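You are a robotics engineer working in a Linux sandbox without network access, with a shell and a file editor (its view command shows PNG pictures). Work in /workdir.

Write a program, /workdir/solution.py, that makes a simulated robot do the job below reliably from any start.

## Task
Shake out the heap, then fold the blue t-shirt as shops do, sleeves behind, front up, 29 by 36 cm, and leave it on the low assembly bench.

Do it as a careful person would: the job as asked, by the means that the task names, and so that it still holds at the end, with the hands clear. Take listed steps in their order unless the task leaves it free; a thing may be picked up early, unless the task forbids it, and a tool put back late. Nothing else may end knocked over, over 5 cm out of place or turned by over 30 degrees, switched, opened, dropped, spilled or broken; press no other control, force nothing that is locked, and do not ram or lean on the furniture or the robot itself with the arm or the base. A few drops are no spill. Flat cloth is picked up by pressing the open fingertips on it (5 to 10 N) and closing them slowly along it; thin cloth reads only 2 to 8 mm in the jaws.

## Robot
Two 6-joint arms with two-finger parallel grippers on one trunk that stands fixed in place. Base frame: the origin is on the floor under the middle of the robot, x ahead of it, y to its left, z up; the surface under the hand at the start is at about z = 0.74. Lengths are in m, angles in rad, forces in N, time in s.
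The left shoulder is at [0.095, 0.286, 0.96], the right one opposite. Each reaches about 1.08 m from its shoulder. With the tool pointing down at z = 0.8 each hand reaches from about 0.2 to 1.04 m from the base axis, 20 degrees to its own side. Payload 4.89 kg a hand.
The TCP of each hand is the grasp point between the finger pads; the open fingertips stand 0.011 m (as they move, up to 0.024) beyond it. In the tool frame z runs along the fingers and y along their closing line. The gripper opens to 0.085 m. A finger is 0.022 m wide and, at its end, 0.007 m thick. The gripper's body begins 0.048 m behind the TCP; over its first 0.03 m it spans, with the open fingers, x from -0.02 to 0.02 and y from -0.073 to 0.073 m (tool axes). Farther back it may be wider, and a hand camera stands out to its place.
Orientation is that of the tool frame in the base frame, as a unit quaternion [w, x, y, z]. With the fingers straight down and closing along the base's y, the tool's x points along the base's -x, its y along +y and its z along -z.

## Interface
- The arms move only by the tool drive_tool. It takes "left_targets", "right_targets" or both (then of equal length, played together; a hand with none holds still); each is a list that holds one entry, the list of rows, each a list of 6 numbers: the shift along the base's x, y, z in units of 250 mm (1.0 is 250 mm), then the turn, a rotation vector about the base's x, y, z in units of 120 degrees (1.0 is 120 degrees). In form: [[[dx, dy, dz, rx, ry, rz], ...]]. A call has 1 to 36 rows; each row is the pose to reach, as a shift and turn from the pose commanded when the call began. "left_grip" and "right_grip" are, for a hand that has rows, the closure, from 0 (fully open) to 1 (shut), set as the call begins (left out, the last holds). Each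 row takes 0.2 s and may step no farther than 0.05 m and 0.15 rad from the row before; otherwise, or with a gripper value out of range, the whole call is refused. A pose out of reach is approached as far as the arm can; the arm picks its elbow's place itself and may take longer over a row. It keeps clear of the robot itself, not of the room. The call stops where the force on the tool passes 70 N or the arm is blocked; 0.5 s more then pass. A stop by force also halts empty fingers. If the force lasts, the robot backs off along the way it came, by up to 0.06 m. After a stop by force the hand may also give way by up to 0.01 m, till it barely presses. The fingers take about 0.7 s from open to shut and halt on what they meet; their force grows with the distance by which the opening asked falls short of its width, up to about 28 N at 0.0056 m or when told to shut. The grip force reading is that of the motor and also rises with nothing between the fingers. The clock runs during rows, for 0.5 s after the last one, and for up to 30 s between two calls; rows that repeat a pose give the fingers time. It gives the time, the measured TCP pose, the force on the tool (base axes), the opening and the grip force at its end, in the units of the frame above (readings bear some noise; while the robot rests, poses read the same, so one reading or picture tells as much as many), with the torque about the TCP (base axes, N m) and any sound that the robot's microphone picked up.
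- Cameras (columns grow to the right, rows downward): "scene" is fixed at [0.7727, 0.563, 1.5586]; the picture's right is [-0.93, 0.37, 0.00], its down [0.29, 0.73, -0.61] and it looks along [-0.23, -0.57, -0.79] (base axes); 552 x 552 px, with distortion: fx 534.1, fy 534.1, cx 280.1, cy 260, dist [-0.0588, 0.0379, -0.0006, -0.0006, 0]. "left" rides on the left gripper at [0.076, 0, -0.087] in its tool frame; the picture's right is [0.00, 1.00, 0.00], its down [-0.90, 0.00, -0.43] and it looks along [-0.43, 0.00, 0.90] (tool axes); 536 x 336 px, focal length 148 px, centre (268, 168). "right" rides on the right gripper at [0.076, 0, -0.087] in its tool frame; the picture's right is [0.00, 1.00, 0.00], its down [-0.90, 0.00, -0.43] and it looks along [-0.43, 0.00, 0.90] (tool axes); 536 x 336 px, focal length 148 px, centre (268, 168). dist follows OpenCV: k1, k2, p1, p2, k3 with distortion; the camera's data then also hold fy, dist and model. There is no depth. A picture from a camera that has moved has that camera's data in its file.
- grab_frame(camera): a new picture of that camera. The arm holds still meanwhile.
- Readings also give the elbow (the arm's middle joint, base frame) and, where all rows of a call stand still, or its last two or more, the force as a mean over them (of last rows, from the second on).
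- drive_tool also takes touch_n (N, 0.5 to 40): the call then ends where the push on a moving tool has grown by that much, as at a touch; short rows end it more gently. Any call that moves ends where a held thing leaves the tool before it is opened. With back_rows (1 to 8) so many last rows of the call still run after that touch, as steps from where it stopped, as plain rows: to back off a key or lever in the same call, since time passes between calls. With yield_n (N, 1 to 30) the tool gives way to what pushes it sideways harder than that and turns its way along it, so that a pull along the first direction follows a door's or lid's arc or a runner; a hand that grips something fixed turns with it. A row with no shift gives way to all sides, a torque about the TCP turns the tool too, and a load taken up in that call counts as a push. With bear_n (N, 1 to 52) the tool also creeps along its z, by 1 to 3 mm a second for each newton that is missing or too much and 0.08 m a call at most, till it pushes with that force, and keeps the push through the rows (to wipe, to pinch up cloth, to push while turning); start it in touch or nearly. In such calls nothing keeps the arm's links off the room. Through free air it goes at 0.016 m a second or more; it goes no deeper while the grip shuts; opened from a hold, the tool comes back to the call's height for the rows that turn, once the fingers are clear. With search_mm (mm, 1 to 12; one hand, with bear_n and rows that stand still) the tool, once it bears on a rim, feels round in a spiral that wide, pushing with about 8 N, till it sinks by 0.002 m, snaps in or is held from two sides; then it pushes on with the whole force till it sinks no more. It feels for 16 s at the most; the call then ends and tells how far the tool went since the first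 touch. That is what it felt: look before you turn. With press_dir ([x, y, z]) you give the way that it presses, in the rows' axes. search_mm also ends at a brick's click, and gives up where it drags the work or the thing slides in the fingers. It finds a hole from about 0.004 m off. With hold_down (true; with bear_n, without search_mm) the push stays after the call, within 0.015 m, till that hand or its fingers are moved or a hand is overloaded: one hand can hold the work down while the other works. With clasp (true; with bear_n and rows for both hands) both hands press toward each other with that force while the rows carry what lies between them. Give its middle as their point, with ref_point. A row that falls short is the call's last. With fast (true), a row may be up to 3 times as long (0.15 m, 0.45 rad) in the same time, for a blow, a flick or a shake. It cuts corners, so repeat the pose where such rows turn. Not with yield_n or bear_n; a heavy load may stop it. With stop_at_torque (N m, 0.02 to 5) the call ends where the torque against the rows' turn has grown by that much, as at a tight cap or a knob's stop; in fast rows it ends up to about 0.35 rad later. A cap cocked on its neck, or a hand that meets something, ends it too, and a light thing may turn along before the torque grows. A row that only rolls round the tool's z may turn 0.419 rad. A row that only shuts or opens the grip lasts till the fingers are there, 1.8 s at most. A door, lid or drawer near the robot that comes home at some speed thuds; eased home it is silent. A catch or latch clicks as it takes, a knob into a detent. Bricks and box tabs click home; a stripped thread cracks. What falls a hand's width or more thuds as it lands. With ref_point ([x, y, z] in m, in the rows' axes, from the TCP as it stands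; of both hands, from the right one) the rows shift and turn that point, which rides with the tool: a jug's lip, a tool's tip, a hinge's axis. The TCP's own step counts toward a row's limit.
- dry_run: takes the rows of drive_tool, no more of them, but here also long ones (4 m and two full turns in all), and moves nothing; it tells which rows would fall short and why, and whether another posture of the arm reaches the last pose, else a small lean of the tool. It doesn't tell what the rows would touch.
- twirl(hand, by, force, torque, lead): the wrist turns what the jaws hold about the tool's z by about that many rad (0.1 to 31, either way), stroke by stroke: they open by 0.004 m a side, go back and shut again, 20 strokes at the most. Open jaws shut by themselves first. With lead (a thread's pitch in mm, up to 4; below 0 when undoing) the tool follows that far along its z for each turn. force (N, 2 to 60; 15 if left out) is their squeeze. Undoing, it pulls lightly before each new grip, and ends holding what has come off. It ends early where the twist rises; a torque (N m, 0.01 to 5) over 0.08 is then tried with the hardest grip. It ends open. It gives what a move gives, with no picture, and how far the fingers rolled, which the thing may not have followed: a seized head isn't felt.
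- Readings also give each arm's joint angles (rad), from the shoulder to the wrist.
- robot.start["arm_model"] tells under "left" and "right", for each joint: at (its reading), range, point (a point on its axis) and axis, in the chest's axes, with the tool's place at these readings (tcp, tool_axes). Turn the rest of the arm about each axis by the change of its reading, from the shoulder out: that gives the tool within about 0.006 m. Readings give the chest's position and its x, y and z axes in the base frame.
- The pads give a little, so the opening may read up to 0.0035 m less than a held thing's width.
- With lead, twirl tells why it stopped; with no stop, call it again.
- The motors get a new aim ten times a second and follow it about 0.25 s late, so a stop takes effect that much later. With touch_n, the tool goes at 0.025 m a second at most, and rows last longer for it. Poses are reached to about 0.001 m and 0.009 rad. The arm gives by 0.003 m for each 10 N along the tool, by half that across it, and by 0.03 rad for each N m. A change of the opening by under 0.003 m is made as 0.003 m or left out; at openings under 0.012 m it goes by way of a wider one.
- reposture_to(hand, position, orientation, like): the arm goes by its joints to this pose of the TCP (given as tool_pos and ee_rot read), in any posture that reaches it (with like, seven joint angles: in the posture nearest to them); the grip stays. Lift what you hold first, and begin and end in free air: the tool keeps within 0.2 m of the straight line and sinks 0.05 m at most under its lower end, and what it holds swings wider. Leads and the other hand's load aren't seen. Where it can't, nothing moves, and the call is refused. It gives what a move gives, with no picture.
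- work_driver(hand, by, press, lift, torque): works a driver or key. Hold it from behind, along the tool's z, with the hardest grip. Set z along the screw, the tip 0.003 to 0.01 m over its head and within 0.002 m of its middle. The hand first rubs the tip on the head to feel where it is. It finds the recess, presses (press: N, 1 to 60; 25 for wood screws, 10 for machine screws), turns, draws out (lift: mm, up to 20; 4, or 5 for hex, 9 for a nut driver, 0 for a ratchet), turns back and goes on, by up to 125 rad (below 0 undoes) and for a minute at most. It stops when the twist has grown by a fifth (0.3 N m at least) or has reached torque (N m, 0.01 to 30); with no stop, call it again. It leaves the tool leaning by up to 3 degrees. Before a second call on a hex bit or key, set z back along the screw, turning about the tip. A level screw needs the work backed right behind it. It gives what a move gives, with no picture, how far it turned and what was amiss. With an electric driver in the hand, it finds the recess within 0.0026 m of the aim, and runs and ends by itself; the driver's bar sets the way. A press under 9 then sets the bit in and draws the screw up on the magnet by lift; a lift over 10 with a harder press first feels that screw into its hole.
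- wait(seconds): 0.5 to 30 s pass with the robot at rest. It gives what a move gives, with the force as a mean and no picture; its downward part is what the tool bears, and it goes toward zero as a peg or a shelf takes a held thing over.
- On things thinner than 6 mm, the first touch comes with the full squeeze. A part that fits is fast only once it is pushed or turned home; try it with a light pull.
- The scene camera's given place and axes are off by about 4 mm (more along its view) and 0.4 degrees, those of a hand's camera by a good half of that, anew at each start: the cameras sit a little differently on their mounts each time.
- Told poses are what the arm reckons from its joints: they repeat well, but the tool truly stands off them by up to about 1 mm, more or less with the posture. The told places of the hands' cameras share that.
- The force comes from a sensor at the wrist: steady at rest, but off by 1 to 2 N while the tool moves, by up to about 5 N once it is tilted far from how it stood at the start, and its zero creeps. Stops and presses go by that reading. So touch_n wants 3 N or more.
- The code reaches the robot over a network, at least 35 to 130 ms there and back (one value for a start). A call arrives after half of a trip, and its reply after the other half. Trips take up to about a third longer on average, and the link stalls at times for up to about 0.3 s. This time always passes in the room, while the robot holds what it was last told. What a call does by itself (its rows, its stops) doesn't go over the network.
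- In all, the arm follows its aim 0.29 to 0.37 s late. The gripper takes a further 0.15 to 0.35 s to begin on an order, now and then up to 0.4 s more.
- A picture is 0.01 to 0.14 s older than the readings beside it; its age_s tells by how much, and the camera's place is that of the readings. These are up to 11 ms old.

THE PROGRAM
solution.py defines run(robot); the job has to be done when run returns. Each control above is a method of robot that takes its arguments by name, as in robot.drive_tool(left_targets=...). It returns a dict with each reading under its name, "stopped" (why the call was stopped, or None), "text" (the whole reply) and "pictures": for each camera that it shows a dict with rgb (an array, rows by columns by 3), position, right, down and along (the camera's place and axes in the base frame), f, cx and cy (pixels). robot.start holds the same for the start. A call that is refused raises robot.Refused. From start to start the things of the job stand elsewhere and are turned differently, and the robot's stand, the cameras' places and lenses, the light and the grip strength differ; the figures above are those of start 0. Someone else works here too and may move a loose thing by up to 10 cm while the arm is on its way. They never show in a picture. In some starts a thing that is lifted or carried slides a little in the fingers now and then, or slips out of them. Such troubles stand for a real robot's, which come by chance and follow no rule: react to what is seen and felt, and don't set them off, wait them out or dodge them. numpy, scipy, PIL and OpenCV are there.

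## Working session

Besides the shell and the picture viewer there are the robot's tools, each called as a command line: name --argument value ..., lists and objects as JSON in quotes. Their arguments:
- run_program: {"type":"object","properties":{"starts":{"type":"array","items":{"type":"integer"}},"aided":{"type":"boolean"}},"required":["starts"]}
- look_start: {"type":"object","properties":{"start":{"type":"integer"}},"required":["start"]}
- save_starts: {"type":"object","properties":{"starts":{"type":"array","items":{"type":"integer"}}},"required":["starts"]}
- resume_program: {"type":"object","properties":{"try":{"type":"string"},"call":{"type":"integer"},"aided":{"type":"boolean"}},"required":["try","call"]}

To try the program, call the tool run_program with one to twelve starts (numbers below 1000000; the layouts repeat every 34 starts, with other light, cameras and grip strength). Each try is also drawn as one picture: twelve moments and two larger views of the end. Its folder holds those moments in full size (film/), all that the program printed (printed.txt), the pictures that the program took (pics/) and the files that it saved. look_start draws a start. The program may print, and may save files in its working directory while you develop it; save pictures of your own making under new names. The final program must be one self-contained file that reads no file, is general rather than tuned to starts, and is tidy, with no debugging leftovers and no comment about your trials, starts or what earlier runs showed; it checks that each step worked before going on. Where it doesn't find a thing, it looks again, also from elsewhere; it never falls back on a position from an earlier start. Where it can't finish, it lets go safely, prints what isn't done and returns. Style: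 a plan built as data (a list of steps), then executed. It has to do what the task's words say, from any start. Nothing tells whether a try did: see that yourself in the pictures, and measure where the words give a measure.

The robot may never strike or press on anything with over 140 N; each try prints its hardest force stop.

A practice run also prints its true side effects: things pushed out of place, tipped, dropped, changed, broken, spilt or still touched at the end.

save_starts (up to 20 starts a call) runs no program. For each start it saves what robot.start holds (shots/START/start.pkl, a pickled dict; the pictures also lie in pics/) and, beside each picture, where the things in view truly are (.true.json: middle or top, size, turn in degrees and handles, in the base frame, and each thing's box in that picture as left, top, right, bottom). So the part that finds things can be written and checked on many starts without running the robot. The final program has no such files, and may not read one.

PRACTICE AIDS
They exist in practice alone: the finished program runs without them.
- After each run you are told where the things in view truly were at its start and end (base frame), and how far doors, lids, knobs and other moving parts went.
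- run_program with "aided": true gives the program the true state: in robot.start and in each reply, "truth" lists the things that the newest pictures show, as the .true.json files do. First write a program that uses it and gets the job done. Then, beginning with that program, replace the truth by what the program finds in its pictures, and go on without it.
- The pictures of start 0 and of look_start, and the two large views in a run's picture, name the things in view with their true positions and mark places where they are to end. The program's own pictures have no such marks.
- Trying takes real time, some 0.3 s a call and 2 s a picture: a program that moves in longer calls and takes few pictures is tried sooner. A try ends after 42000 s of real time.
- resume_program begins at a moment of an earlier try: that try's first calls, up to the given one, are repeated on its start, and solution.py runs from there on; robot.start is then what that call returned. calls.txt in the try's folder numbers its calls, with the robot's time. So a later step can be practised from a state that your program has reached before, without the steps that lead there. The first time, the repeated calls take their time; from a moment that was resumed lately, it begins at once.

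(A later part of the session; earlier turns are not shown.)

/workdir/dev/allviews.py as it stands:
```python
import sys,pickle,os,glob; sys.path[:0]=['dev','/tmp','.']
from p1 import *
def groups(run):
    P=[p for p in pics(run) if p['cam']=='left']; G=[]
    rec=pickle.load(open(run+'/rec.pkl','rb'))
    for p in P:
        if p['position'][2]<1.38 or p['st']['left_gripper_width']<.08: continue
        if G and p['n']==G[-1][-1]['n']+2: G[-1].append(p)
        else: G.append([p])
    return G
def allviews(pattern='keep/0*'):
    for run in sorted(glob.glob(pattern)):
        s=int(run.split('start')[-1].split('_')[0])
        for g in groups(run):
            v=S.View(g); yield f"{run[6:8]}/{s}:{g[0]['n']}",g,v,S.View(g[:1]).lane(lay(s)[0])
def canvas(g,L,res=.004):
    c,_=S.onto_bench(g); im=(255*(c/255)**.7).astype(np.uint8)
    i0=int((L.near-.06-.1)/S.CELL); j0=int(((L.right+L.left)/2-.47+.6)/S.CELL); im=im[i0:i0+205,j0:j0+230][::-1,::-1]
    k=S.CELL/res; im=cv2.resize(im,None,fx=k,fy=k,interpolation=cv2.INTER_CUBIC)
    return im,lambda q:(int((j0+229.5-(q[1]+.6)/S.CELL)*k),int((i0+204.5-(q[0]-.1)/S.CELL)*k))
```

```bash
cd /workdir; sed -n 1,260p src_012B/f_plan.py | grep -n "def " ; sed -n '/def spread_shoulders/,/def folded_sheet/p' src_012B/f_plan.py; ls dev; cat dev/proxy.py | head -80
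```

```text
10:def reach_ahead(y, radius):
16:def far_end(lane, y):
20:def lay_away(lane, length, drop):
30:def shake_out(view, lane, attempt):
50:def spread_sleeves(view, lane, _):
63:def hem_corners(view):
77:def spread_shoulders(view, lane, _):
90:def fold_in_half(view, lane, _):
112:def folded_sheet(view):
129:def fold_under(sheet, side, u, drag):
140:def fold_right(view, lane, _):
150:def fold_left(view, lane, _):
159:def packet_size(view):
191:def next_step(view, lane, attempts):
201:def work(worker):
222:def run(robot):
def spread_shoulders(view, lane, _):
    """Hang the shirt by its hem, so that the collar falls open, and lay it down with the collar toward the robot."""
    corners = hem_corners(view)
    if not corners:
        return None
    spots = {hand: view.inside(corner, 0.028) for hand, corner in zip(HANDS, corners)}
    y, landing = lane.right + 0.11, max(lane.near + 0.05, 0.34, lane.right + 0.24)
    end = far_end(lane, y)
    path = [(landing, 0.69, 0.3), (landing + 0.23, 0.53, 0.3), (end, 0.76 + landing - end, 0.35), (end + 0.02, 0.05, 0.3)]
    return [(Worker.pinch, spots, ALONG), (Worker.spread, (landing - 0.03, y + 0.22), 0.72, HEM_WIDTH - 0.03),
            (Worker.lay, path), (Worker.release,)]


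def fold_in_half(view, lane, _):
    """Hang the shirt by its shoulders, lay the hem half down on its front, and lay the chest back over it."""
    sheet = Sheet(view, (view.cells[:, 0].min(), 0.0))
    right, left = sheet.sides(np.arange(0.29, 0.35, 0.02))
    middle = np.mean([right, left]) if view.print is None else view.print[1]
    us = middle + np.array([HOLD(), -HOLD()])
    vs = sheet.first_edge(us)
    if not (np.all(np.abs(left - right - HEM_WIDTH) < 0.11) and np.all(vs < 0.11)):
        return None
    spots = {hand: sheet.place(u, v + 0.02) for hand, u, v in zip(HANDS, us, vs)}
    y = lane.right + 0.32
    way, landing = 1, lane.near + 0.13
    if view.print is None:
        way, landing = -1, min(lane.near + 0.45, reach_ahead(y - HOLD(), 0.92))
    chest = PACKET_LENGTH - 0.065
    turn = landing + way * (0.66 - chest)
    path = [(landing, 0.66, 0.25), (turn, chest + 0.024, 0.3), (turn - way * 0.03, chest + 0.024, 0.1),
            (turn - way * (chest + 0.02), 0.04, 0.25), (turn - way * (chest + 0.03), 0.035, 0.1)]
    return [(Worker.pinch, spots, ALONG), (Worker.spread, (landing - way * 0.03, y), 0.69, 2 * HOLD() + 0.03),
            (Worker.lay, path), (Worker.release,)]


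def folded_sheet(view):
allviews.py
c1.py
c2.py
c3.py
c4.py
chain.py
chain2.py
chain3.py
chain4.py
chain5.py
chain6.py
e1.py
e2.py
e3.py
e4.py
e5.py
exp1.py
exp2.py
feas.py
feas2.py
fitbody.py
fitcol.py
fitcol2.py
hang.py
heaps.py
lib0.py
m1.py
mock0.py
mock1.py
mont.py
overview.py
p1.py
p2.py
p3.py
p4.py
p5.py
p6.py
proxy.py
s1.py
s2.py
util.py
v10.py
v11.py
v5.py
v5b.py
v8.py
v9.py
var.py
z1.py


# ======== development wrapper
import time as _time, pickle as _pickle, traceback as _tb
_CAP=16500
def _wrap(name,before):
    f=getattr(Worker,name)
    def g(self,*a,**k):
        before(self,*a,**k); return f(self,*a,**k)
    g.__name__=name; setattr(Worker,name,g)
def _pinch(self,spots,closing=None):
    if P.truth and P.shirt():
        oc=np.array(P.shirt()['own_corners'])[:,:2]
        note('spots',{h:(np.round(s,3).tolist(),np.linalg.norm(oc-s,axis=1).round(2).tolist()) for h,s in spots.items()})
_wrap('pinch',_pinch)
for _n in ('lay',): _wrap(_n,lambda self,*a,**k:self.arms.picture('scene'))
_next_step=next_step
def next_step(view,lane,last,attempts):
    step,moves=_next_step(view,lane,last,attempts)
    note('STEP',step.name,np.round([lane.near,lane.right,lane.left],3),'area',round(view.area,3),'print',view.print)
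    return step,moves
class _Proxy:
    def __init__(s, robot):
        s._r=robot; s.start=robot.start; s.Refused=robot.Refused; s.t0=_time.time(); s.n=0
        s.f=open('log.txt','w'); s.rec=[]; s.truth=robot.start.get('truth'); s.st=robot.start
        s.rec.append((0,'start',{}, {k:v for k,v in robot.start.items() if k!='pictures'}))
    def shirt(s):
        for t in s.truth or []:
            if 'shirt' in t['name']: return t
    def note(s,*a): print('   #',*a,file=s.f,flush=True)
    def __getattr__(s,name):
        fn=getattr(s._r,name)
        def call(**kw):
            who='/'.join(f.name for f in _tb.extract_stack()[-6:-1] if f.name not in('drive','follow','run','_run','picture','<module>','main','work','stay','look_from','g','<lambda>'))
            if _time.time()-s.t0>_CAP: raise KeyError('real time cap')
            try: res=fn(**kw)
            except s.Refused as e:
                s.note('REFUSED',who,e); raise
            s.n+=1
            if any('shirt' in t['name'] for t in res.get('truth') or []): s.truth=res['truth']
            s.rec.append((s.n,name,kw,{k:v for k,v in res.items() if k!='pictures'}))
            r3=lambda v,n=3:' '.join(f'{x:.{n}f}' for x in v)
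            if name=='grab_frame':
                t=s.shirt()
                print(s.n,'pic',kw['camera'],who,(t['lies_open'],t['own_corners'],t['neck']) if t else '',file=s.f,flush=True)
            elif 'left_tool_pos' in res:
                s.st=res; rows=len((kw.get('left_targets') or kw.get('right_targets') or [[]])[0])
                print(s.n,f"[{_time.time()-s.t0:.0f}] t={res['time_s']:.1f} {who} n={rows}",*[f"{h[0].upper()}({r3(res[h+'_tool_pos'])}) w{res[h+'_gripper_width']*1000:.1f} F({r3(res[h+'_force'],1)})" for h in HANDS if h+'_targets' in kw],*(['STOP',res['stopped'][:70]] if res['stopped'] else []),*(['SHORT'] if 'short' in res['text'] else []),res.get('sound',''),file=s.f,flush=True)
            return res
        return call
_run=run
def run(robot):
    global note,P
    P=p=_Proxy(robot); note=p.note
    try: _run(p)
    except Exception: p.note(_tb.format_exc()); print('CRASH',_tb.format_exc()[-300:])
    _pickle.dump(p.rec,open('rec.pkl','wb'))
```

```bash
cd /workdir; ls keep; for s in 54 48 63; do echo == $s; grep -n -B14 -A3 "does not get" keep/016_start$s/log.txt | cut -c1-260; done
```

```text
011_start12
011_start17
011_start2
011_start25
011_start3
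011_start7
012_start1
012_start12
012_start16
012_start29
012_start3
012_start30
014_start30
015_start30
016_start34
016_start36
016_start37
016_start42
016_start43
016_start44
016_start48
016_start51
016_start54
016_start55
016_start60
016_start63
== 54
== 48
== 63
```

```bash
cd /workdir; ls keep/016_start54; awk '$1>=104 && $1<=120 || /#/' keep/016_start54/log.txt | cut -c1-250 | tail -50
```

```text
log.txt
pics
rec.pkl
   # STEP shake out the heap [0.336 0.047 0.82 ] area 0.046 print None
   # spots {'left': ([0.498, 0.186], [0.12, 0.17, 0.01, 0.18])}
   # spots {'right': ([0.471, 0.274], [0.02, 0.21, 0.39, 0.16])}
   # STEP spread the sleeves [0.336 0.051 0.824] area 0.178 print None
   # spots {'left': ([0.87, 0.771], [0.69, 0.49, 0.04, 0.62]), 'right': ([0.464, 0.324], [0.48, 0.12, 0.57, 0.03])}
   # STEP spread the shoulders [0.336 0.051 0.824] area 0.242 print None
   # spots {'left': ([0.546, 0.7], [0.46, 0.04, 0.37, 0.66]), 'right': ([0.465, 0.275], [0.03, 0.46, 0.64, 0.42])}
   # STEP fold the hem half behind [0.336 0.054 0.824] area 0.186 print None
   # spots {'left': ([0.685, 0.599], [0.53, 0.29, 0.1, 0.43]), 'right': ([0.689, 0.199], [0.3, 0.51, 0.42, 0.09])}
   # STEP fold the right side behind [0.336 0.051 0.824] area 0.165 print [0.63357143 0.3415188 ]
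   # spots {'left': ([0.68, 0.199], [0.3, 0.48, 0.44, 0.09]), 'right': ([0.461, 0.217], [0.11, 0.38, 0.44, 0.13])}
   # STEP fold the left side behind [0.336 0.054 0.824] area 0.137 print [0.63136759 0.24187352]
   # spots {'left': ([0.699, 0.351], [0.34, 0.33, 0.21, 0.21]), 'right': ([0.482, 0.369], [0.19, 0.15, 0.21, 0.16])}
   # STEP shake out the heap [0.336 0.044 0.824] area 0.079 print [0.63474894 0.27713191]
   # spots {'left': ([0.407, 0.174], [0.05, 0.26, 0.25, 0.14])}
   # spots {'right': ([0.583, 0.281], [0.35, 0.41, 0.05, 0.18])}
   # STEP draw the hem within reach [0.336 0.047 0.824] area 0.127 print None
   # spots {'left': ([0.623, 0.589], [0.28, 0.04, 0.49, 0.35])}
104 [11179] t=238.2 release n=3 L(0.509 0.387 0.940) w40.0 F(0.5 -1.0 -1.2) 
105 [11183] t=239.7 survey n=4 L(0.580 0.406 1.360) w85.3 F(0.5 -0.7 -0.1) R(0.420 -0.341 1.100) w84.8 F(-0.3 0.5 -0.4) 
106 pic left survey (0.34, [[0.542, 0.655, 0.764], [0.486, 0.384, 0.754], [0.839, 0.151, 0.752], [0.71, 0.221, 0.743]], [0.869, 0.125, 0.741])
   # STEP spread the shoulders [0.336 0.051 0.824] area 0.12 print None
   # spots {'left': ([0.575, 0.662], [0.03, 0.29, 0.58, 0.46]), 'right': ([0.514, 0.395], [0.26, 0.03, 0.41, 0.26])}
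107 [11229] t=242.8 pinch n=10 L(0.575 0.662 0.768) w50.4 F(0.0 -0.5 0.8) R(0.514 0.395 0.768) w50.0 F(-0.6 0.0 0.0) 
108 [11295] t=244.1 pinch n=3 L(0.575 0.662 0.765) w50.4 F(-0.5 -0.8 5.5) R(0.514 0.395 0.764) w50.4 F(-1.4 -0.8 8.0) 
109 [11648] t=249.8 pinch n=1 L(0.576 0.661 0.768) w6.4 F(-0.9 -4.3 7.6) R(0.514 0.396 0.767) w5.2 F(-0.4 1.4 6.7) 
110 [11830] t=253.1 spread/lift n=12 L(0.726 0.530 1.396) w6.0 F(0.4 -0.1 -1.0) R(0.717 0.267 1.378) w4.8 F(-1.3 -3.6 -0.9) SHORT 
111 [11867] t=253.9 spread/lift n=3 L(0.726 0.530 1.396) w6.0 F(0.2 -0.1 -0.5) R(0.716 0.266 1.378) w4.8 F(-0.8 -3.3 -2.0) SHORT 
112 [11902] t=254.9 spread/lift n=3 L(0.726 0.529 1.397) w6.0 F(0.1 -0.6 -0.8) R(0.716 0.265 1.378) w4.8 F(-1.1 -3.4 -1.6) SHORT 
113 [11934] t=255.8 spread/lift n=3 L(0.726 0.529 1.397) w6.0 F(0.2 -0.6 -0.8) R(0.716 0.265 1.377) w4.8 F(-1.0 -3.5 -1.8) SHORT 
114 [11966] t=256.7 spread/lift n=3 L(0.725 0.528 1.397) w6.0 F(0.1 -0.3 -0.8) R(0.714 0.263 1.378) w4.8 F(-0.6 -2.7 -2.5) SHORT 
115 [12082] t=259.2 let_go/carry n=9 L(0.724 0.528 0.821) w6.0 F(0.0 -1.6 1.7) R(0.714 0.264 0.822) w4.8 F(-0.4 1.4 -0.3) 
116 [12155] t=260.7 let_go/release n=1 L(0.725 0.528 0.820) w40.0 F(0.1 -0.1 0.0) R(0.714 0.263 0.820) w39.6 F(0.4 0.0 -0.1) 
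117 [12203] t=261.9 let_go/release n=2 L(0.725 0.528 0.940) w40.0 F(-0.4 -0.4 -0.3) R(0.715 0.263 0.870) w40.0 F(-1.2 -0.5 -0.3) 
118 [12240] t=264.9 survey n=6 L(0.580 0.407 1.359) w85.3 F(0.0 -0.6 -0.2) R(0.421 -0.340 1.101) w85.3 F(0.4 0.4 -0.7) 
119 pic left survey (0.17, [[0.682, 0.487, 0.747], [0.706, 0.255, 0.746], [0.785, 0.249, 0.741], [0.825, 0.433, 0.741]], [0.762, 0.441, 0.741])
   # STEP shake out the heap [0.336 0.051 0.824] area 0.059 print None
   # spots {'left': ([0.7, 0.268], [0.22, 0.01, 0.09, 0.21])}
120 [12270] t=267.2 pinch n=7 L(0.701 0.268 0.771) w50.4 F(-0.8 -1.4 4.8) 
   # spots {'right': ([0.488, 0.249], [0.25, 0.4, 0.32, 0.02])}
   # STEP spread the sleeves [0.336 0.051 0.824] area 0.224 print [0.73088034 0.43337607]
   # spots {'left': ([0.469, 0.636], [0.16, 0.45, 0.03, 0.66]), 'right': ([0.88, 0.137], [0.51, 0.61, 0.66, 0.02])}
   # STEP spread the shoulders [0.336 0.047 0.824] area 0.254 print None
   # spots {'left': ([0.446, 0.664], [0.44, 0.02, 0.43, 0.69]), 'right': ([0.431, 0.248], [0.04, 0.42, 0.68, 0.45])}
   # STEP fold the hem half behind [0.336 0.051 0.824] area 0.183 print None
   # spots {'left': ([0.665, 0.593], [0.51, 0.27, 0.11, 0.44]), 'right': ([0.681, 0.194], [0.29, 0.49, 0.43, 0.1])}
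   # STEP fold the right side behind [0.336 0.047 0.824] area 0.161 print [0.61751311 0.37155056]
   # spots {'left': ([0.687, 0.232], [0.3, 0.48, 0.36, 0.09]), 'right': ([0.48, 0.236], [0.11, 0.4, 0.36, 0.12])}
   # Traceback (most recent call last):
```

```bash
cd /workdir; grep -n "" keep/016_start48/log.txt | awk -F: '{print}' | grep -E ":(15[5-9]|16[0-9]|17[0-2]) " | cut -c1-250; echo; grep -E "^(17[0-9]|18[0-6]) " keep/016_start63/log.txt | cut -c1-250
```

```text
180:155 [13819] t=326.9 release n=3 L(0.875 0.679 0.940) w39.5 F(-0.4 0.4 -0.3) R(0.875 0.165 0.871) w40.3 F(-0.1 -1.2 0.3) 
181:156 [13832] t=330.0 survey n=6 L(0.581 0.394 1.359) w85.3 F(0.2 0.3 0.2) R(0.420 -0.341 1.099) w84.8 F(0.1 -0.1 -0.3) 
182:157 pic left survey (0.45, [[0.533, 0.371, 0.743], [0.62, 0.699, 0.742], [0.69, 0.717, 0.741], [0.878, 0.182, 0.749]], [0.657, 0.445, 0.764])
183:158 [13836] t=331.2 survey n=1 L(0.580 0.262 1.361) w85.3 F(0.4 0.1 0.0) R(0.420 -0.340 1.100) w84.8 F(0.0 -0.4 0.3) 
184:159 pic left survey (0.45, [[0.533, 0.371, 0.743], [0.62, 0.699, 0.742], [0.69, 0.717, 0.741], [0.878, 0.182, 0.749]], [0.657, 0.445, 0.764])
187:160 [13921] t=335.4 pinch n=10 L(0.627 0.677 0.768) w49.9 F(0.3 0.5 0.4) R(0.557 0.382 0.768) w49.9 F(0.0 -0.6 0.8) 
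188:161 [13986] t=336.7 pinch n=3 L(0.627 0.677 0.764) w50.4 F(-0.1 0.4 7.7) R(0.557 0.381 0.764) w50.4 F(-0.8 -1.3 6.3) 
189:162 [14293] t=342.5 pinch n=1 L(0.627 0.677 0.768) w6.5 F(0.6 0.6 6.4) R(0.557 0.382 0.767) w4.7 F(0.6 1.7 5.9) 
190:163 [14469] t=346.2 spread/lift n=13 L(0.743 0.528 1.391) w6.5 F(0.5 -0.6 -1.1) R(0.733 0.234 1.379) w4.4 F(-0.5 -1.7 -0.4) SHORT 
191:164 [14511] t=347.1 spread/lift n=3 L(0.743 0.528 1.392) w6.5 F(0.7 -0.5 -1.1) R(0.732 0.233 1.380) w4.4 F(-0.7 -2.1 -0.4) SHORT 
192:165 [14557] t=348.2 spread/lift n=3 L(0.743 0.528 1.392) w6.5 F(0.5 -0.8 -1.3) R(0.732 0.232 1.379) w4.4 F(-0.5 -1.6 -0.7) SHORT 
193:166 [14593] t=349.1 spread/lift n=3 L(0.743 0.528 1.392) w6.5 F(1.0 -0.5 -1.5) R(0.731 0.231 1.379) w4.4 F(-0.6 -1.4 -0.8) SHORT 
194:167 [14627] t=350.1 spread/lift n=3 L(0.743 0.528 1.391) w6.5 F(0.7 -0.6 -1.0) R(0.731 0.230 1.379) w4.4 F(-0.5 -2.0 -0.3) SHORT 
195:168 [14747] t=352.8 let_go/carry n=9 L(0.743 0.528 0.820) w6.5 F(0.5 0.8 0.7) R(0.731 0.230 0.821) w4.4 F(0.0 -0.6 0.2) 
196:169 [14821] t=354.4 let_go/release n=1 L(0.743 0.528 0.820) w40.3 F(0.3 0.6 0.3) R(0.731 0.230 0.820) w40.3 F(0.1 -1.1 -0.1) 
197:170 [14873] t=355.8 let_go/release n=2 L(0.743 0.528 0.940) w40.3 F(0.4 0.2 0.0) R(0.731 0.230 0.870) w40.3 F(0.0 -0.7 0.3) 
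198:171 [14902] t=358.1 survey n=5 L(0.580 0.397 1.360) w85.3 F(0.4 -0.1 0.1) R(0.419 -0.340 1.100) w84.8 F(0.0 -0.6 -0.4) 
199:172 pic left survey (0.18, [[0.702, 0.23, 0.787], [0.723, 0.542, 0.782], [0.851, 0.591, 0.742], [0.723, 0.24, 0.741]], [0.806, 0.416, 0.742])

170 [14950] t=367.6 let_go/release n=2 L(0.535 0.725 0.940) w40.3 F(-0.3 0.4 -0.8) 
171 [14955] t=369.4 survey n=5 L(0.579 0.494 1.361) w85.1 F(-0.2 -0.1 -0.6) R(0.419 -0.340 1.100) w85.1 F(0.2 -0.3 1.3) 
172 pic left survey (0.33, [[0.57, 0.463, 0.785], [0.506, 0.752, 0.742], [0.507, 0.535, 0.741], [0.581, 0.148, 0.743]], [0.543, 0.383, 0.745])
173 [15002] t=372.6 pinch n=10 L(0.541 0.766 0.768) w50.3 F(-0.2 0.2 0.2) R(0.472 0.450 0.770) w50.3 F(1.2 -0.8 5.5) 
174 [15070] t=374.0 pinch n=3 L(0.541 0.766 0.765) w50.7 F(-0.6 -0.1 8.2) R(0.472 0.450 0.769) w50.3 F(0.8 -0.4 6.0) 
175 [15246] t=377.3 pinch n=1 L(0.541 0.765 0.768) w3.7 F(0.1 0.0 6.6) R(0.472 0.450 0.771) w5.2 F(1.5 0.0 7.4) 
176 [15360] t=380.5 spread/lift n=12 L(0.664 0.624 1.397) w3.7 F(0.3 -0.4 -1.7) R(0.654 0.314 1.379) w4.1 F(2.2 0.8 2.1) SHORT 
177 [15386] t=381.6 spread/lift n=3 L(0.664 0.624 1.397) w3.7 F(0.4 -0.4 -1.4) R(0.654 0.313 1.378) w4.1 F(2.3 0.5 1.9) SHORT 
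178 [15412] t=382.7 spread/lift n=3 L(0.664 0.623 1.397) w3.7 F(0.3 -0.2 -1.2) R(0.653 0.312 1.379) w4.1 F(1.9 0.4 1.2) SHORT 
179 [15444] t=384.0 spread/lift n=3 L(0.663 0.623 1.397) w3.7 F(0.1 0.3 -1.6) R(0.652 0.311 1.379) w4.1 F(2.3 0.5 1.9) SHORT 
180 [15469] t=385.1 spread/lift n=3 L(0.663 0.623 1.397) w3.7 F(-0.1 -0.1 -1.2) R(0.652 0.310 1.378) w4.1 F(1.7 0.6 2.3) SHORT 
181 [15546] t=387.9 let_go/carry n=9 L(0.663 0.622 0.821) w3.7 F(-0.6 -0.3 0.1) R(0.651 0.310 0.820) w4.1 F(0.3 -0.3 1.6) 
182 [15613] t=390.3 let_go/release n=1 L(0.663 0.622 0.821) w40.7 F(0.1 0.0 -0.3) R(0.650 0.310 0.819) w40.0 F(0.1 0.2 1.2) 
183 [15642] t=391.4 let_go/release n=2 L(0.663 0.622 0.940) w40.7 F(-0.1 0.8 -0.5) R(0.650 0.310 0.871) w40.0 F(0.1 -0.3 0.8) 
184 [15673] t=394.5 survey n=6 L(0.581 0.493 1.359) w84.7 F(0.2 0.1 -0.4) R(0.421 -0.340 1.100) w84.7 F(-0.3 -0.4 0.6) 
185 pic left survey (0.2, [[0.724, 0.292, 0.811], [0.647, 0.644, 0.742], [0.685, 0.639, 0.741], [0.669, 0.26, 0.741]], [0.693, 0.38, 0.745])
186 [15694] t=397.1 pinch n=8 L(0.643 0.218 0.769) w50.0 F(-0.3 0.4 2.0) 
```

```bash
cd /workdir; cat dev/s2.py; cat dev/z1.py; for d in keep/011* keep/012* keep/014* keep/015*; do echo "== $d"; grep "STEP" $d/log.txt | cut -c1-110; done
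```

```text
"""survey views of runs: python3 dev/s2.py out cols res run[:n,n..]..."""
from allviews import *
ims=[]
for a in sys.argv[4:]:
    r,_,o=a.partition(':'); only=[int(x) for x in o.split(',')] if o else None
    run='keep/'+r; s=int(run.split('start')[-1]); L=S.Lane(*lay(s))
    for g in groups(run):
        if only and g[0]['n'] not in only or g[0]['n']==2 and not only: continue
        im,f=canvas(g,L,float(sys.argv[3])); im=np.ascontiguousarray(im); t=g[0]['truth']
        if t:
            for q,c in zip(t['own_corners']+[t['neck']],[(255,0,0)]*2+[(0,255,255)]*2+[(255,255,0)]): cv2.circle(im,f(q),2,c,-1)
        ims.append(label(im,f"{s}:{g[0]['n']}"))
grid(ims,int(sys.argv[2]),sys.argv[1]); print(len(ims))
import sys; sys.path[:0]=['dev','/tmp','.']
from util import *
import p1
ims=[]
for a in sys.argv[4:]:
    r,n,cx,cy=a.split(':'); s=int(r.split('start')[-1].split('_')[0]); x0,ya,yb=p1.lay(s)
    p=[p for p in pics('keep/'+r) if p['n']==int(n)][0]
    hs=float(sys.argv[3])
    im,f=top(p,(x0+float(cx),ya+float(cy)),(hs,hs),hs/190)
    g=im.astype(float); im=np.clip((g-g.mean())*1.8+128,0,255).astype(np.uint8)
    if p['truth']:
        for q,c in zip(p['truth']['own_corners']+[p['truth']['neck']],[(255,0,0)]*2+[(0,255,255)]*2+[(255,255,0)]): cv2.circle(im,f(q),2,c,-1)
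        print(a,np.round(p['truth']['own_corners'],3).tolist())
    ims.append(label(im,f'{s}:{n}'))
grid(ims,int(sys.argv[2]),sys.argv[1])
== keep/011_start12
== keep/011_start17
== keep/011_start2
== keep/011_start25
== keep/011_start3
== keep/011_start7
== keep/012_start1
   # STEP shake out the heap [ 0.284 -0.02   0.732] area 0.045 print None
   # STEP spread the sleeves [ 0.284 -0.015  0.732] area 0.173 print None
   # STEP spread the shoulders [ 0.284 -0.019  0.728] area 0.243 print None
   # STEP fold the hem half behind [ 0.284 -0.023  0.732] area 0.258 print [0.60906546 0.34175169]
   # STEP fold the right side behind [ 0.284 -0.015  0.732] area 0.141 print [0.61488937 0.29905423]
   # STEP fold the left side behind [ 0.284 -0.019  0.732] area 0.121 print [0.62095413 0.18172477]
   # STEP fold the right side behind [ 0.284 -0.022  0.732] area 0.1 print [0.6258232  0.21732597]
== keep/012_start12
   # STEP shake out the heap [0.232 0.058 0.824] area 0.044 print None
   # STEP spread the shoulders [0.232 0.058 0.82 ] area 0.251 print None
   # STEP fold the hem half behind [0.232 0.061 0.824] area 0.245 print [0.60465134 0.39041379]
   # STEP fold the right side behind [0.232 0.062 0.824] area 0.155 print [0.54466535 0.38422178]
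   # STEP fold the left side behind [0.232 0.058 0.824] area 0.127 print [0.54505521 0.25797137]
== keep/012_start16
   # STEP shake out the heap [0.236 0.051 0.832] area 0.044 print None
   # STEP spread the sleeves [0.236 0.054 0.828] area 0.187 print None
   # STEP spread the shoulders [0.236 0.058 0.832] area 0.248 print None
   # STEP fold the hem half behind [0.236 0.058 0.832] area 0.234 print [0.61011861 0.38679755]
   # STEP fold the right side behind [0.236 0.058 0.828] area 0.139 print [0.55353138 0.36152301]
   # STEP fold the right side behind [0.236 0.062 0.832] area 0.126 print [0.55918987 0.25724895]
   # STEP fold the left side behind [0.236 0.058 0.832] area 0.126 print [0.55312295 0.2342459 ]
   # STEP shake out the heap [0.236 0.058 0.828] area 0.096 print [0.56237736 0.26507547]
== keep/012_start29
   # STEP shake out the heap [0.336 0.119 0.928] area 0.043 print None
   # STEP shake out the heap [0.336 0.125 0.932] area 0.131 print None
   # STEP spread the sleeves [0.336 0.125 0.932] area 0.177 print None
   # STEP spread the sleeves [0.336 0.129 0.932] area 0.205 print None
   # STEP shake out the heap [0.336 0.122 0.928] area 0.159 print None
   # STEP spread the sleeves [0.336 0.124 0.928] area 0.189 print None
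   # STEP spread the shoulders [0.336 0.125 0.932] area 0.216 print None
   # STEP shake out the heap [0.336 0.129 0.932] area 0.178 print None
== keep/012_start3
   # STEP shake out the heap [ 0.232 -0.028  0.816] area 0.047 print None
   # STEP shake out the heap [ 0.232 -0.026  0.816] area 0.128 print None
   # STEP spread the sleeves [ 0.232 -0.022  0.816] area 0.21 print None
   # STEP shake out the heap [ 0.232 -0.026  0.816] area 0.136 print None
   # STEP spread the sleeves [ 0.232 -0.029  0.816] area 0.174 print None
   # STEP spread the sleeves [ 0.232 -0.026  0.816] area 0.259 print None
   # STEP spread the sleeves [ 0.232 -0.022  0.816] area 0.179 print None
== keep/012_start30
   # STEP shake out the heap [0.232 0.155 0.884] area 0.045 print None
   # STEP spread the sleeves [0.232 0.167 0.884] area 0.164 print None
   # STEP spread the shoulders [0.232 0.164 0.884] area 0.24 print None
   # STEP fold the hem half behind [0.232 0.16  0.884] area 0.158 print None
   # STEP fold the right side behind [0.232 0.163 0.884] area 0.158 print [0.43435015 0.51551335]
   # STEP shake out the heap [0.232 0.163 0.884] area 0.122 print None
== keep/014_start30
== keep/015_start30
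   # STEP fold the hem half behind [0.232 0.16  0.884] area 0.175 print [0.42992    0.47714286]
   # STEP fold the right side behind [0.232 0.163 0.884] area 0.165 print [0.47377864 0.47799612]
   # STEP fold the left side behind [0.232 0.163 0.884] area 0.126 print [0.47566957 0.34543478]grep: keep/011_start12/log.txt: No such file or directory
grep: keep/011_start17/log.txt: No such file or directory
grep: keep/011_start2/log.txt: No such file or directory
grep: keep/011_start25/log.txt: No such file or directory
grep: keep/011_start3/log.txt: No such file or directory
grep: keep/011_start7/log.txt: No such file or directory
```

```bash
cd /workdir; python3 dev/s2.py v/a.png 6 0.004 012_start1 012_start12 012_start16 012_start30 012_start29
```

```text
31
```

View /workdir/v/a.png

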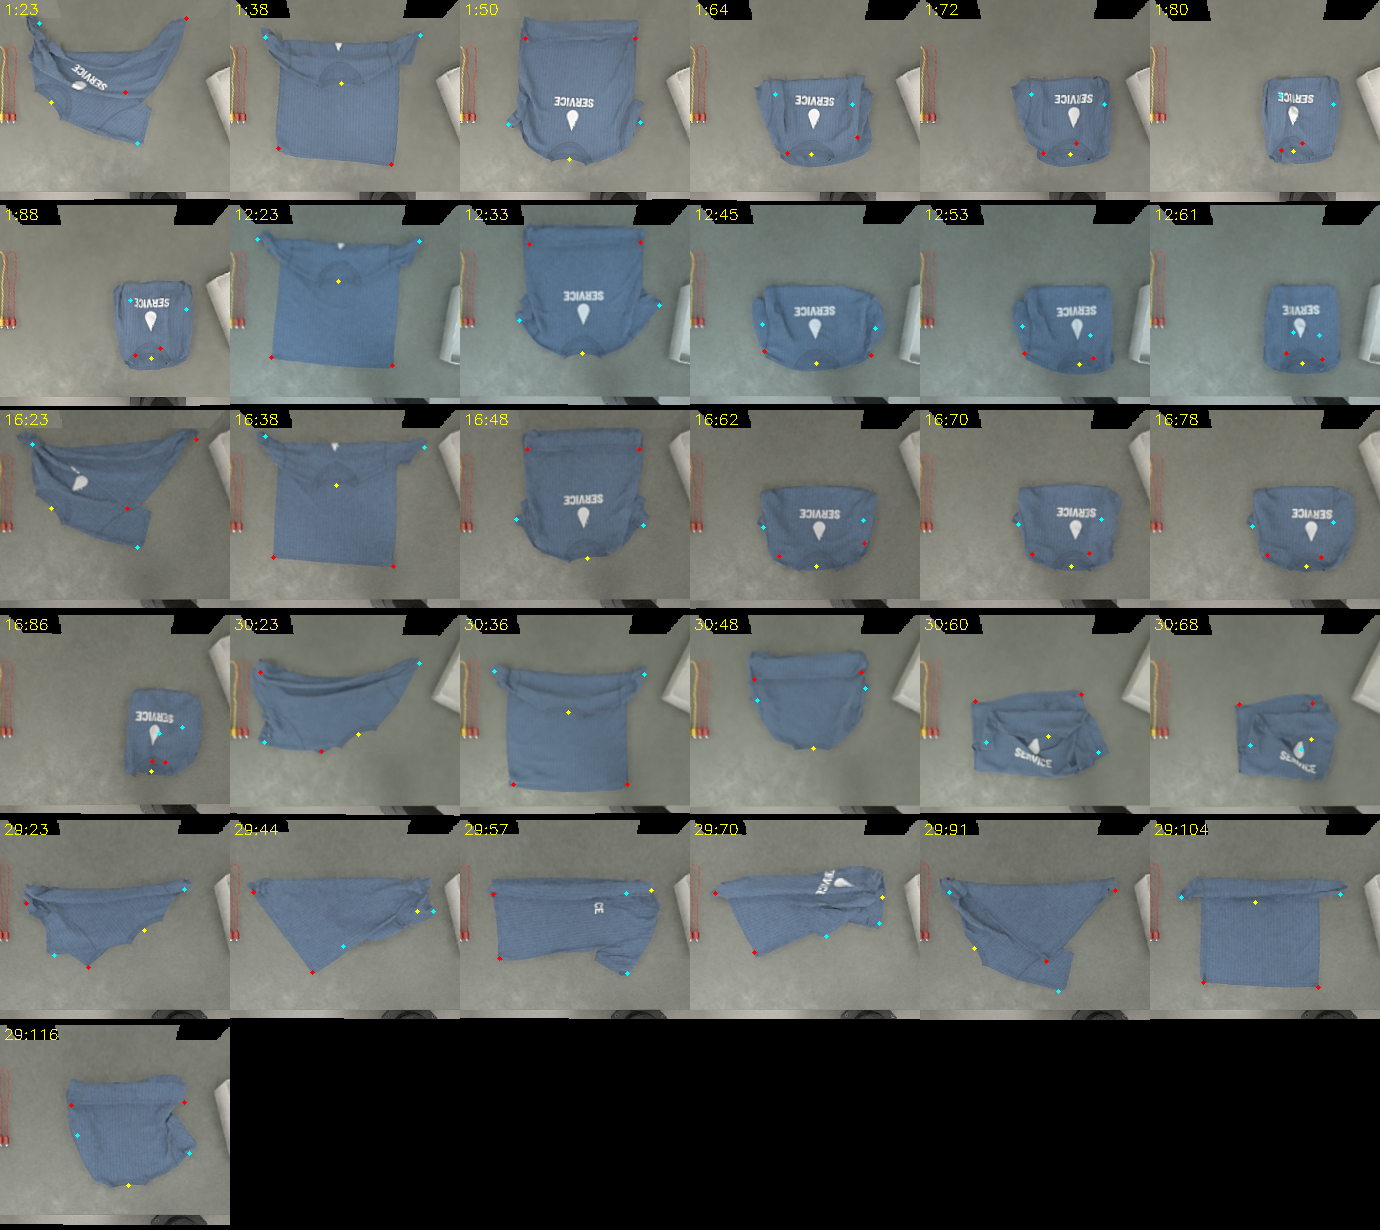

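```bash
cd /workdir; for s in 34 36 37 42 43 44 48 51 54 55 60 63; do echo "$s: $(grep -E 'pic left survey|STEP' keep/016_start$s/log.txt | sed -E 's/^([0-9]+) pic.*/\1/; s/.*STEP ([a-z]+) (the|out) ([a-z]+).*/\3/' | tr '\n' ' ')"; done
```

```text
34: 2 the 23 25 shoulders 38 body 51 53 shoulders 66 body 79 81 sleeves 94 96 shoulders 109 hem 121 right 129 left 137 
36: 2 the 23 25 hem 33 35 the 56 hem 64 shoulders 77 body 90 shoulders 103 body 116 118 shoulders 131 hem 143 right 151 left 159 
37: 2 the 23 25 sleeves 38 40 shoulders 53 hem 65 right 73 left 81 
42: 2 the 23 sleeves 36 shoulders 49 hem 61 right 69 left 77 
43: 2 the 23 25 sleeves 38 shoulders 51 hem 63 right 71 right 79 left 87 the 108 110 sleeves 123 125 shoulders 138 hem 150 right 158 right 166 left 174 
44: 2 the 23 hem 31 shoulders 44 hem 56 right 64 left 72 the 87 the 102 the 115 the 136 sleeves 149 shoulders 162 hem 174 right 182 left 
48: 2 the 23 25 sleeves 38 hem 46 48 shoulders 61 the 82 sleeves 95 shoulders 108 hem 120 right 128 left 136 the 157 159 shoulders 172 the 193 195 sleeves 
51: 2 the 23 sleeves 36 shoulders 49 hem 61 right 69 left 77 the 98 100 the 121 sleeves 134 shoulders 147 hem 159 right 167 left 175 
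54: 2 the 23 sleeves 36 shoulders 49 hem 61 right 69 left 77 the 98 hem 106 shoulders 119 the 140 sleeves 153 shoulders 166 hem 178 right 
55: 2 the 23 sleeves 36 shoulders 49 hem 61 right 69 left 77 
60: 2 the 23 sleeves 36 shoulders 49 hem 61 right 69 left 77 the 98 the 119 sleeves 132 shoulders 145 hem 157 right 165 the 180 the 
63: 2 the 23 sleeves 36 shoulders 49 hem 61 the 82 sleeves 95 shoulders 108 hem 120 right 128 left 136 the 157 the 172 shoulders 185 the 
```

```bash
cd /workdir; python3 dev/s2.py v/a.png 6 0.004 016_start42:23,36,49 016_start37:23,38,53 016_start43:23,38,51 016_start51:23,36,49 016_start54:23,36,49 016_start55:23,36,49 016_start60:23,36,49 016_start63:23,36,49 016_start44:23,31,44 016_start48:82,95,108
```

```text
30
```

View /workdir/v/a.png

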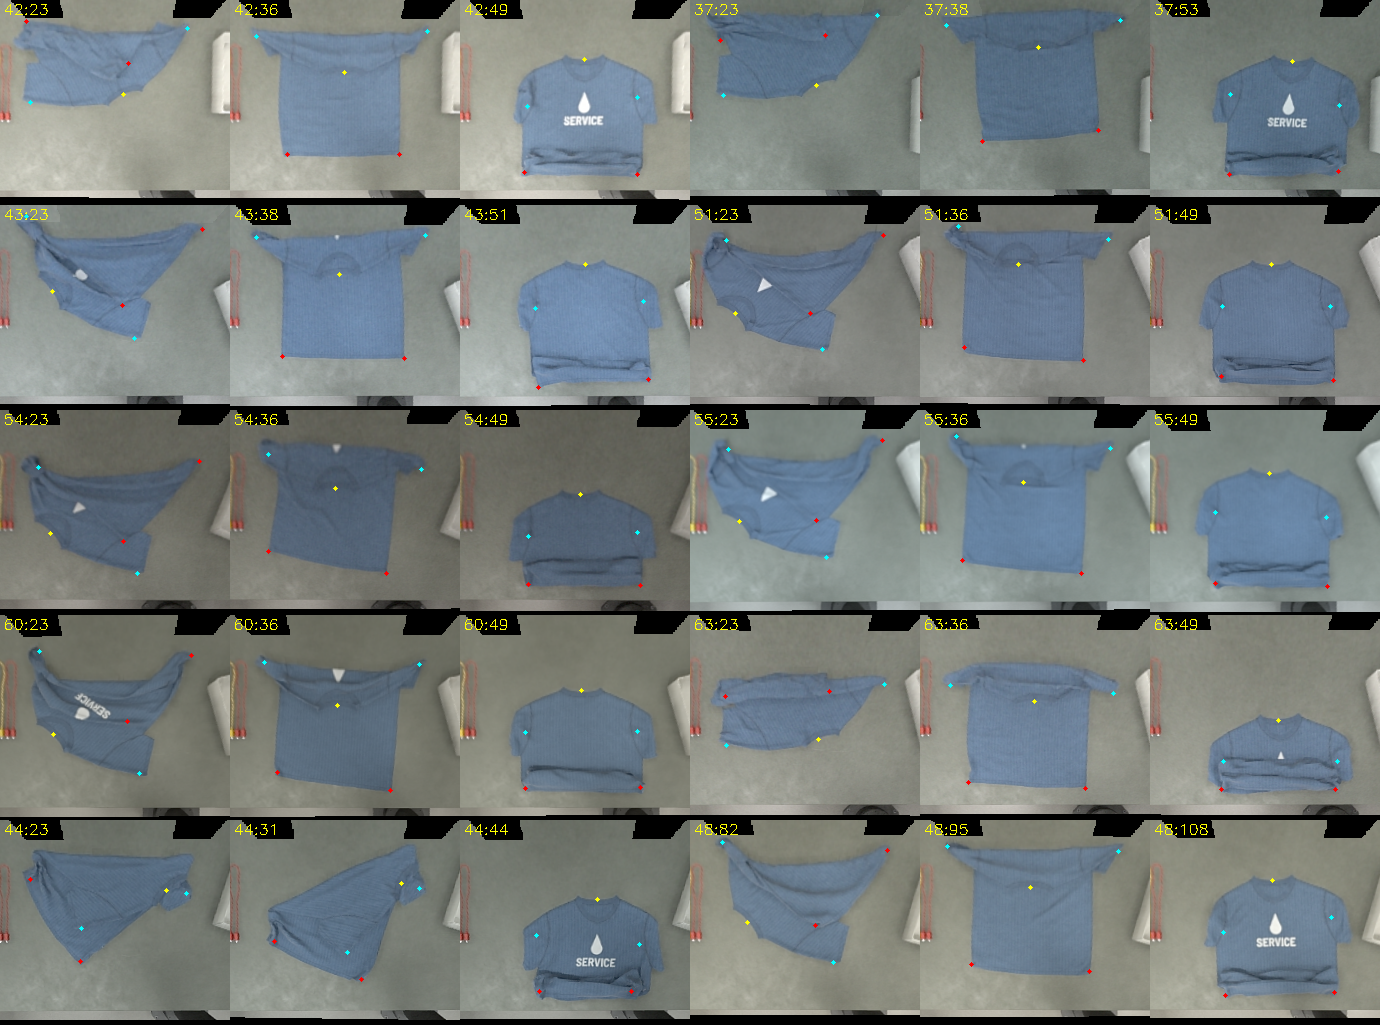

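```bash
cd /workdir; python3 dev/s2.py v/a.png 6 0.004 016_start34:23,38,51,66,79,94,109 016_start36:23,33,56,64,77,90,103,116,131 016_start48:23,38,46,61 016_start51:98 016_start60:98 016_start54:98,106 016_start48:157 016_start63:157,172; cat dev/allviews.py
```

```text
27
import sys,pickle,os,glob; sys.path[:0]=['dev','/tmp','.']
from p1 import *
def groups(run):
    P=[p for p in pics(run) if p['cam']=='left']; G=[]
    rec=pickle.load(open(run+'/rec.pkl','rb'))
    for p in P:
        if p['position'][2]<1.38 or p['st']['left_gripper_width']<.08: continue
        if G and p['n']==G[-1][-1]['n']+2: G[-1].append(p)
        else: G.append([p])
    return G
def allviews(pattern='keep/0*'):
    for run in sorted(glob.glob(pattern)):
        s=int(run.split('start')[-1].split('_')[0])
        for g in groups(run):
            v=S.View(g); yield f"{run[6:8]}/{s}:{g[0]['n']}",g,v,S.View(g[:1]).lane(lay(s)[0])
def canvas(g,L,res=.004):
    c,_=S.onto_bench(g); im=(255*(c/255)**.7).astype(np.uint8)
    i0=int((L.near-.06-.1)/S.CELL); j0=int(((L.right+L.left)/2-.47+.6)/S.CELL); im=im[i0:i0+205,j0:j0+230][::-1,::-1]
    k=S.CELL/res; im=cv2.resize(im,None,fx=k,fy=k,interpolation=cv2.INTER_CUBIC)
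    return im,lambda q:(int((j0+229.5-(q[1]+.6)/S.CELL)*k),int((i0+204.5-(q[0]-.1)/S.CELL)*k))
```

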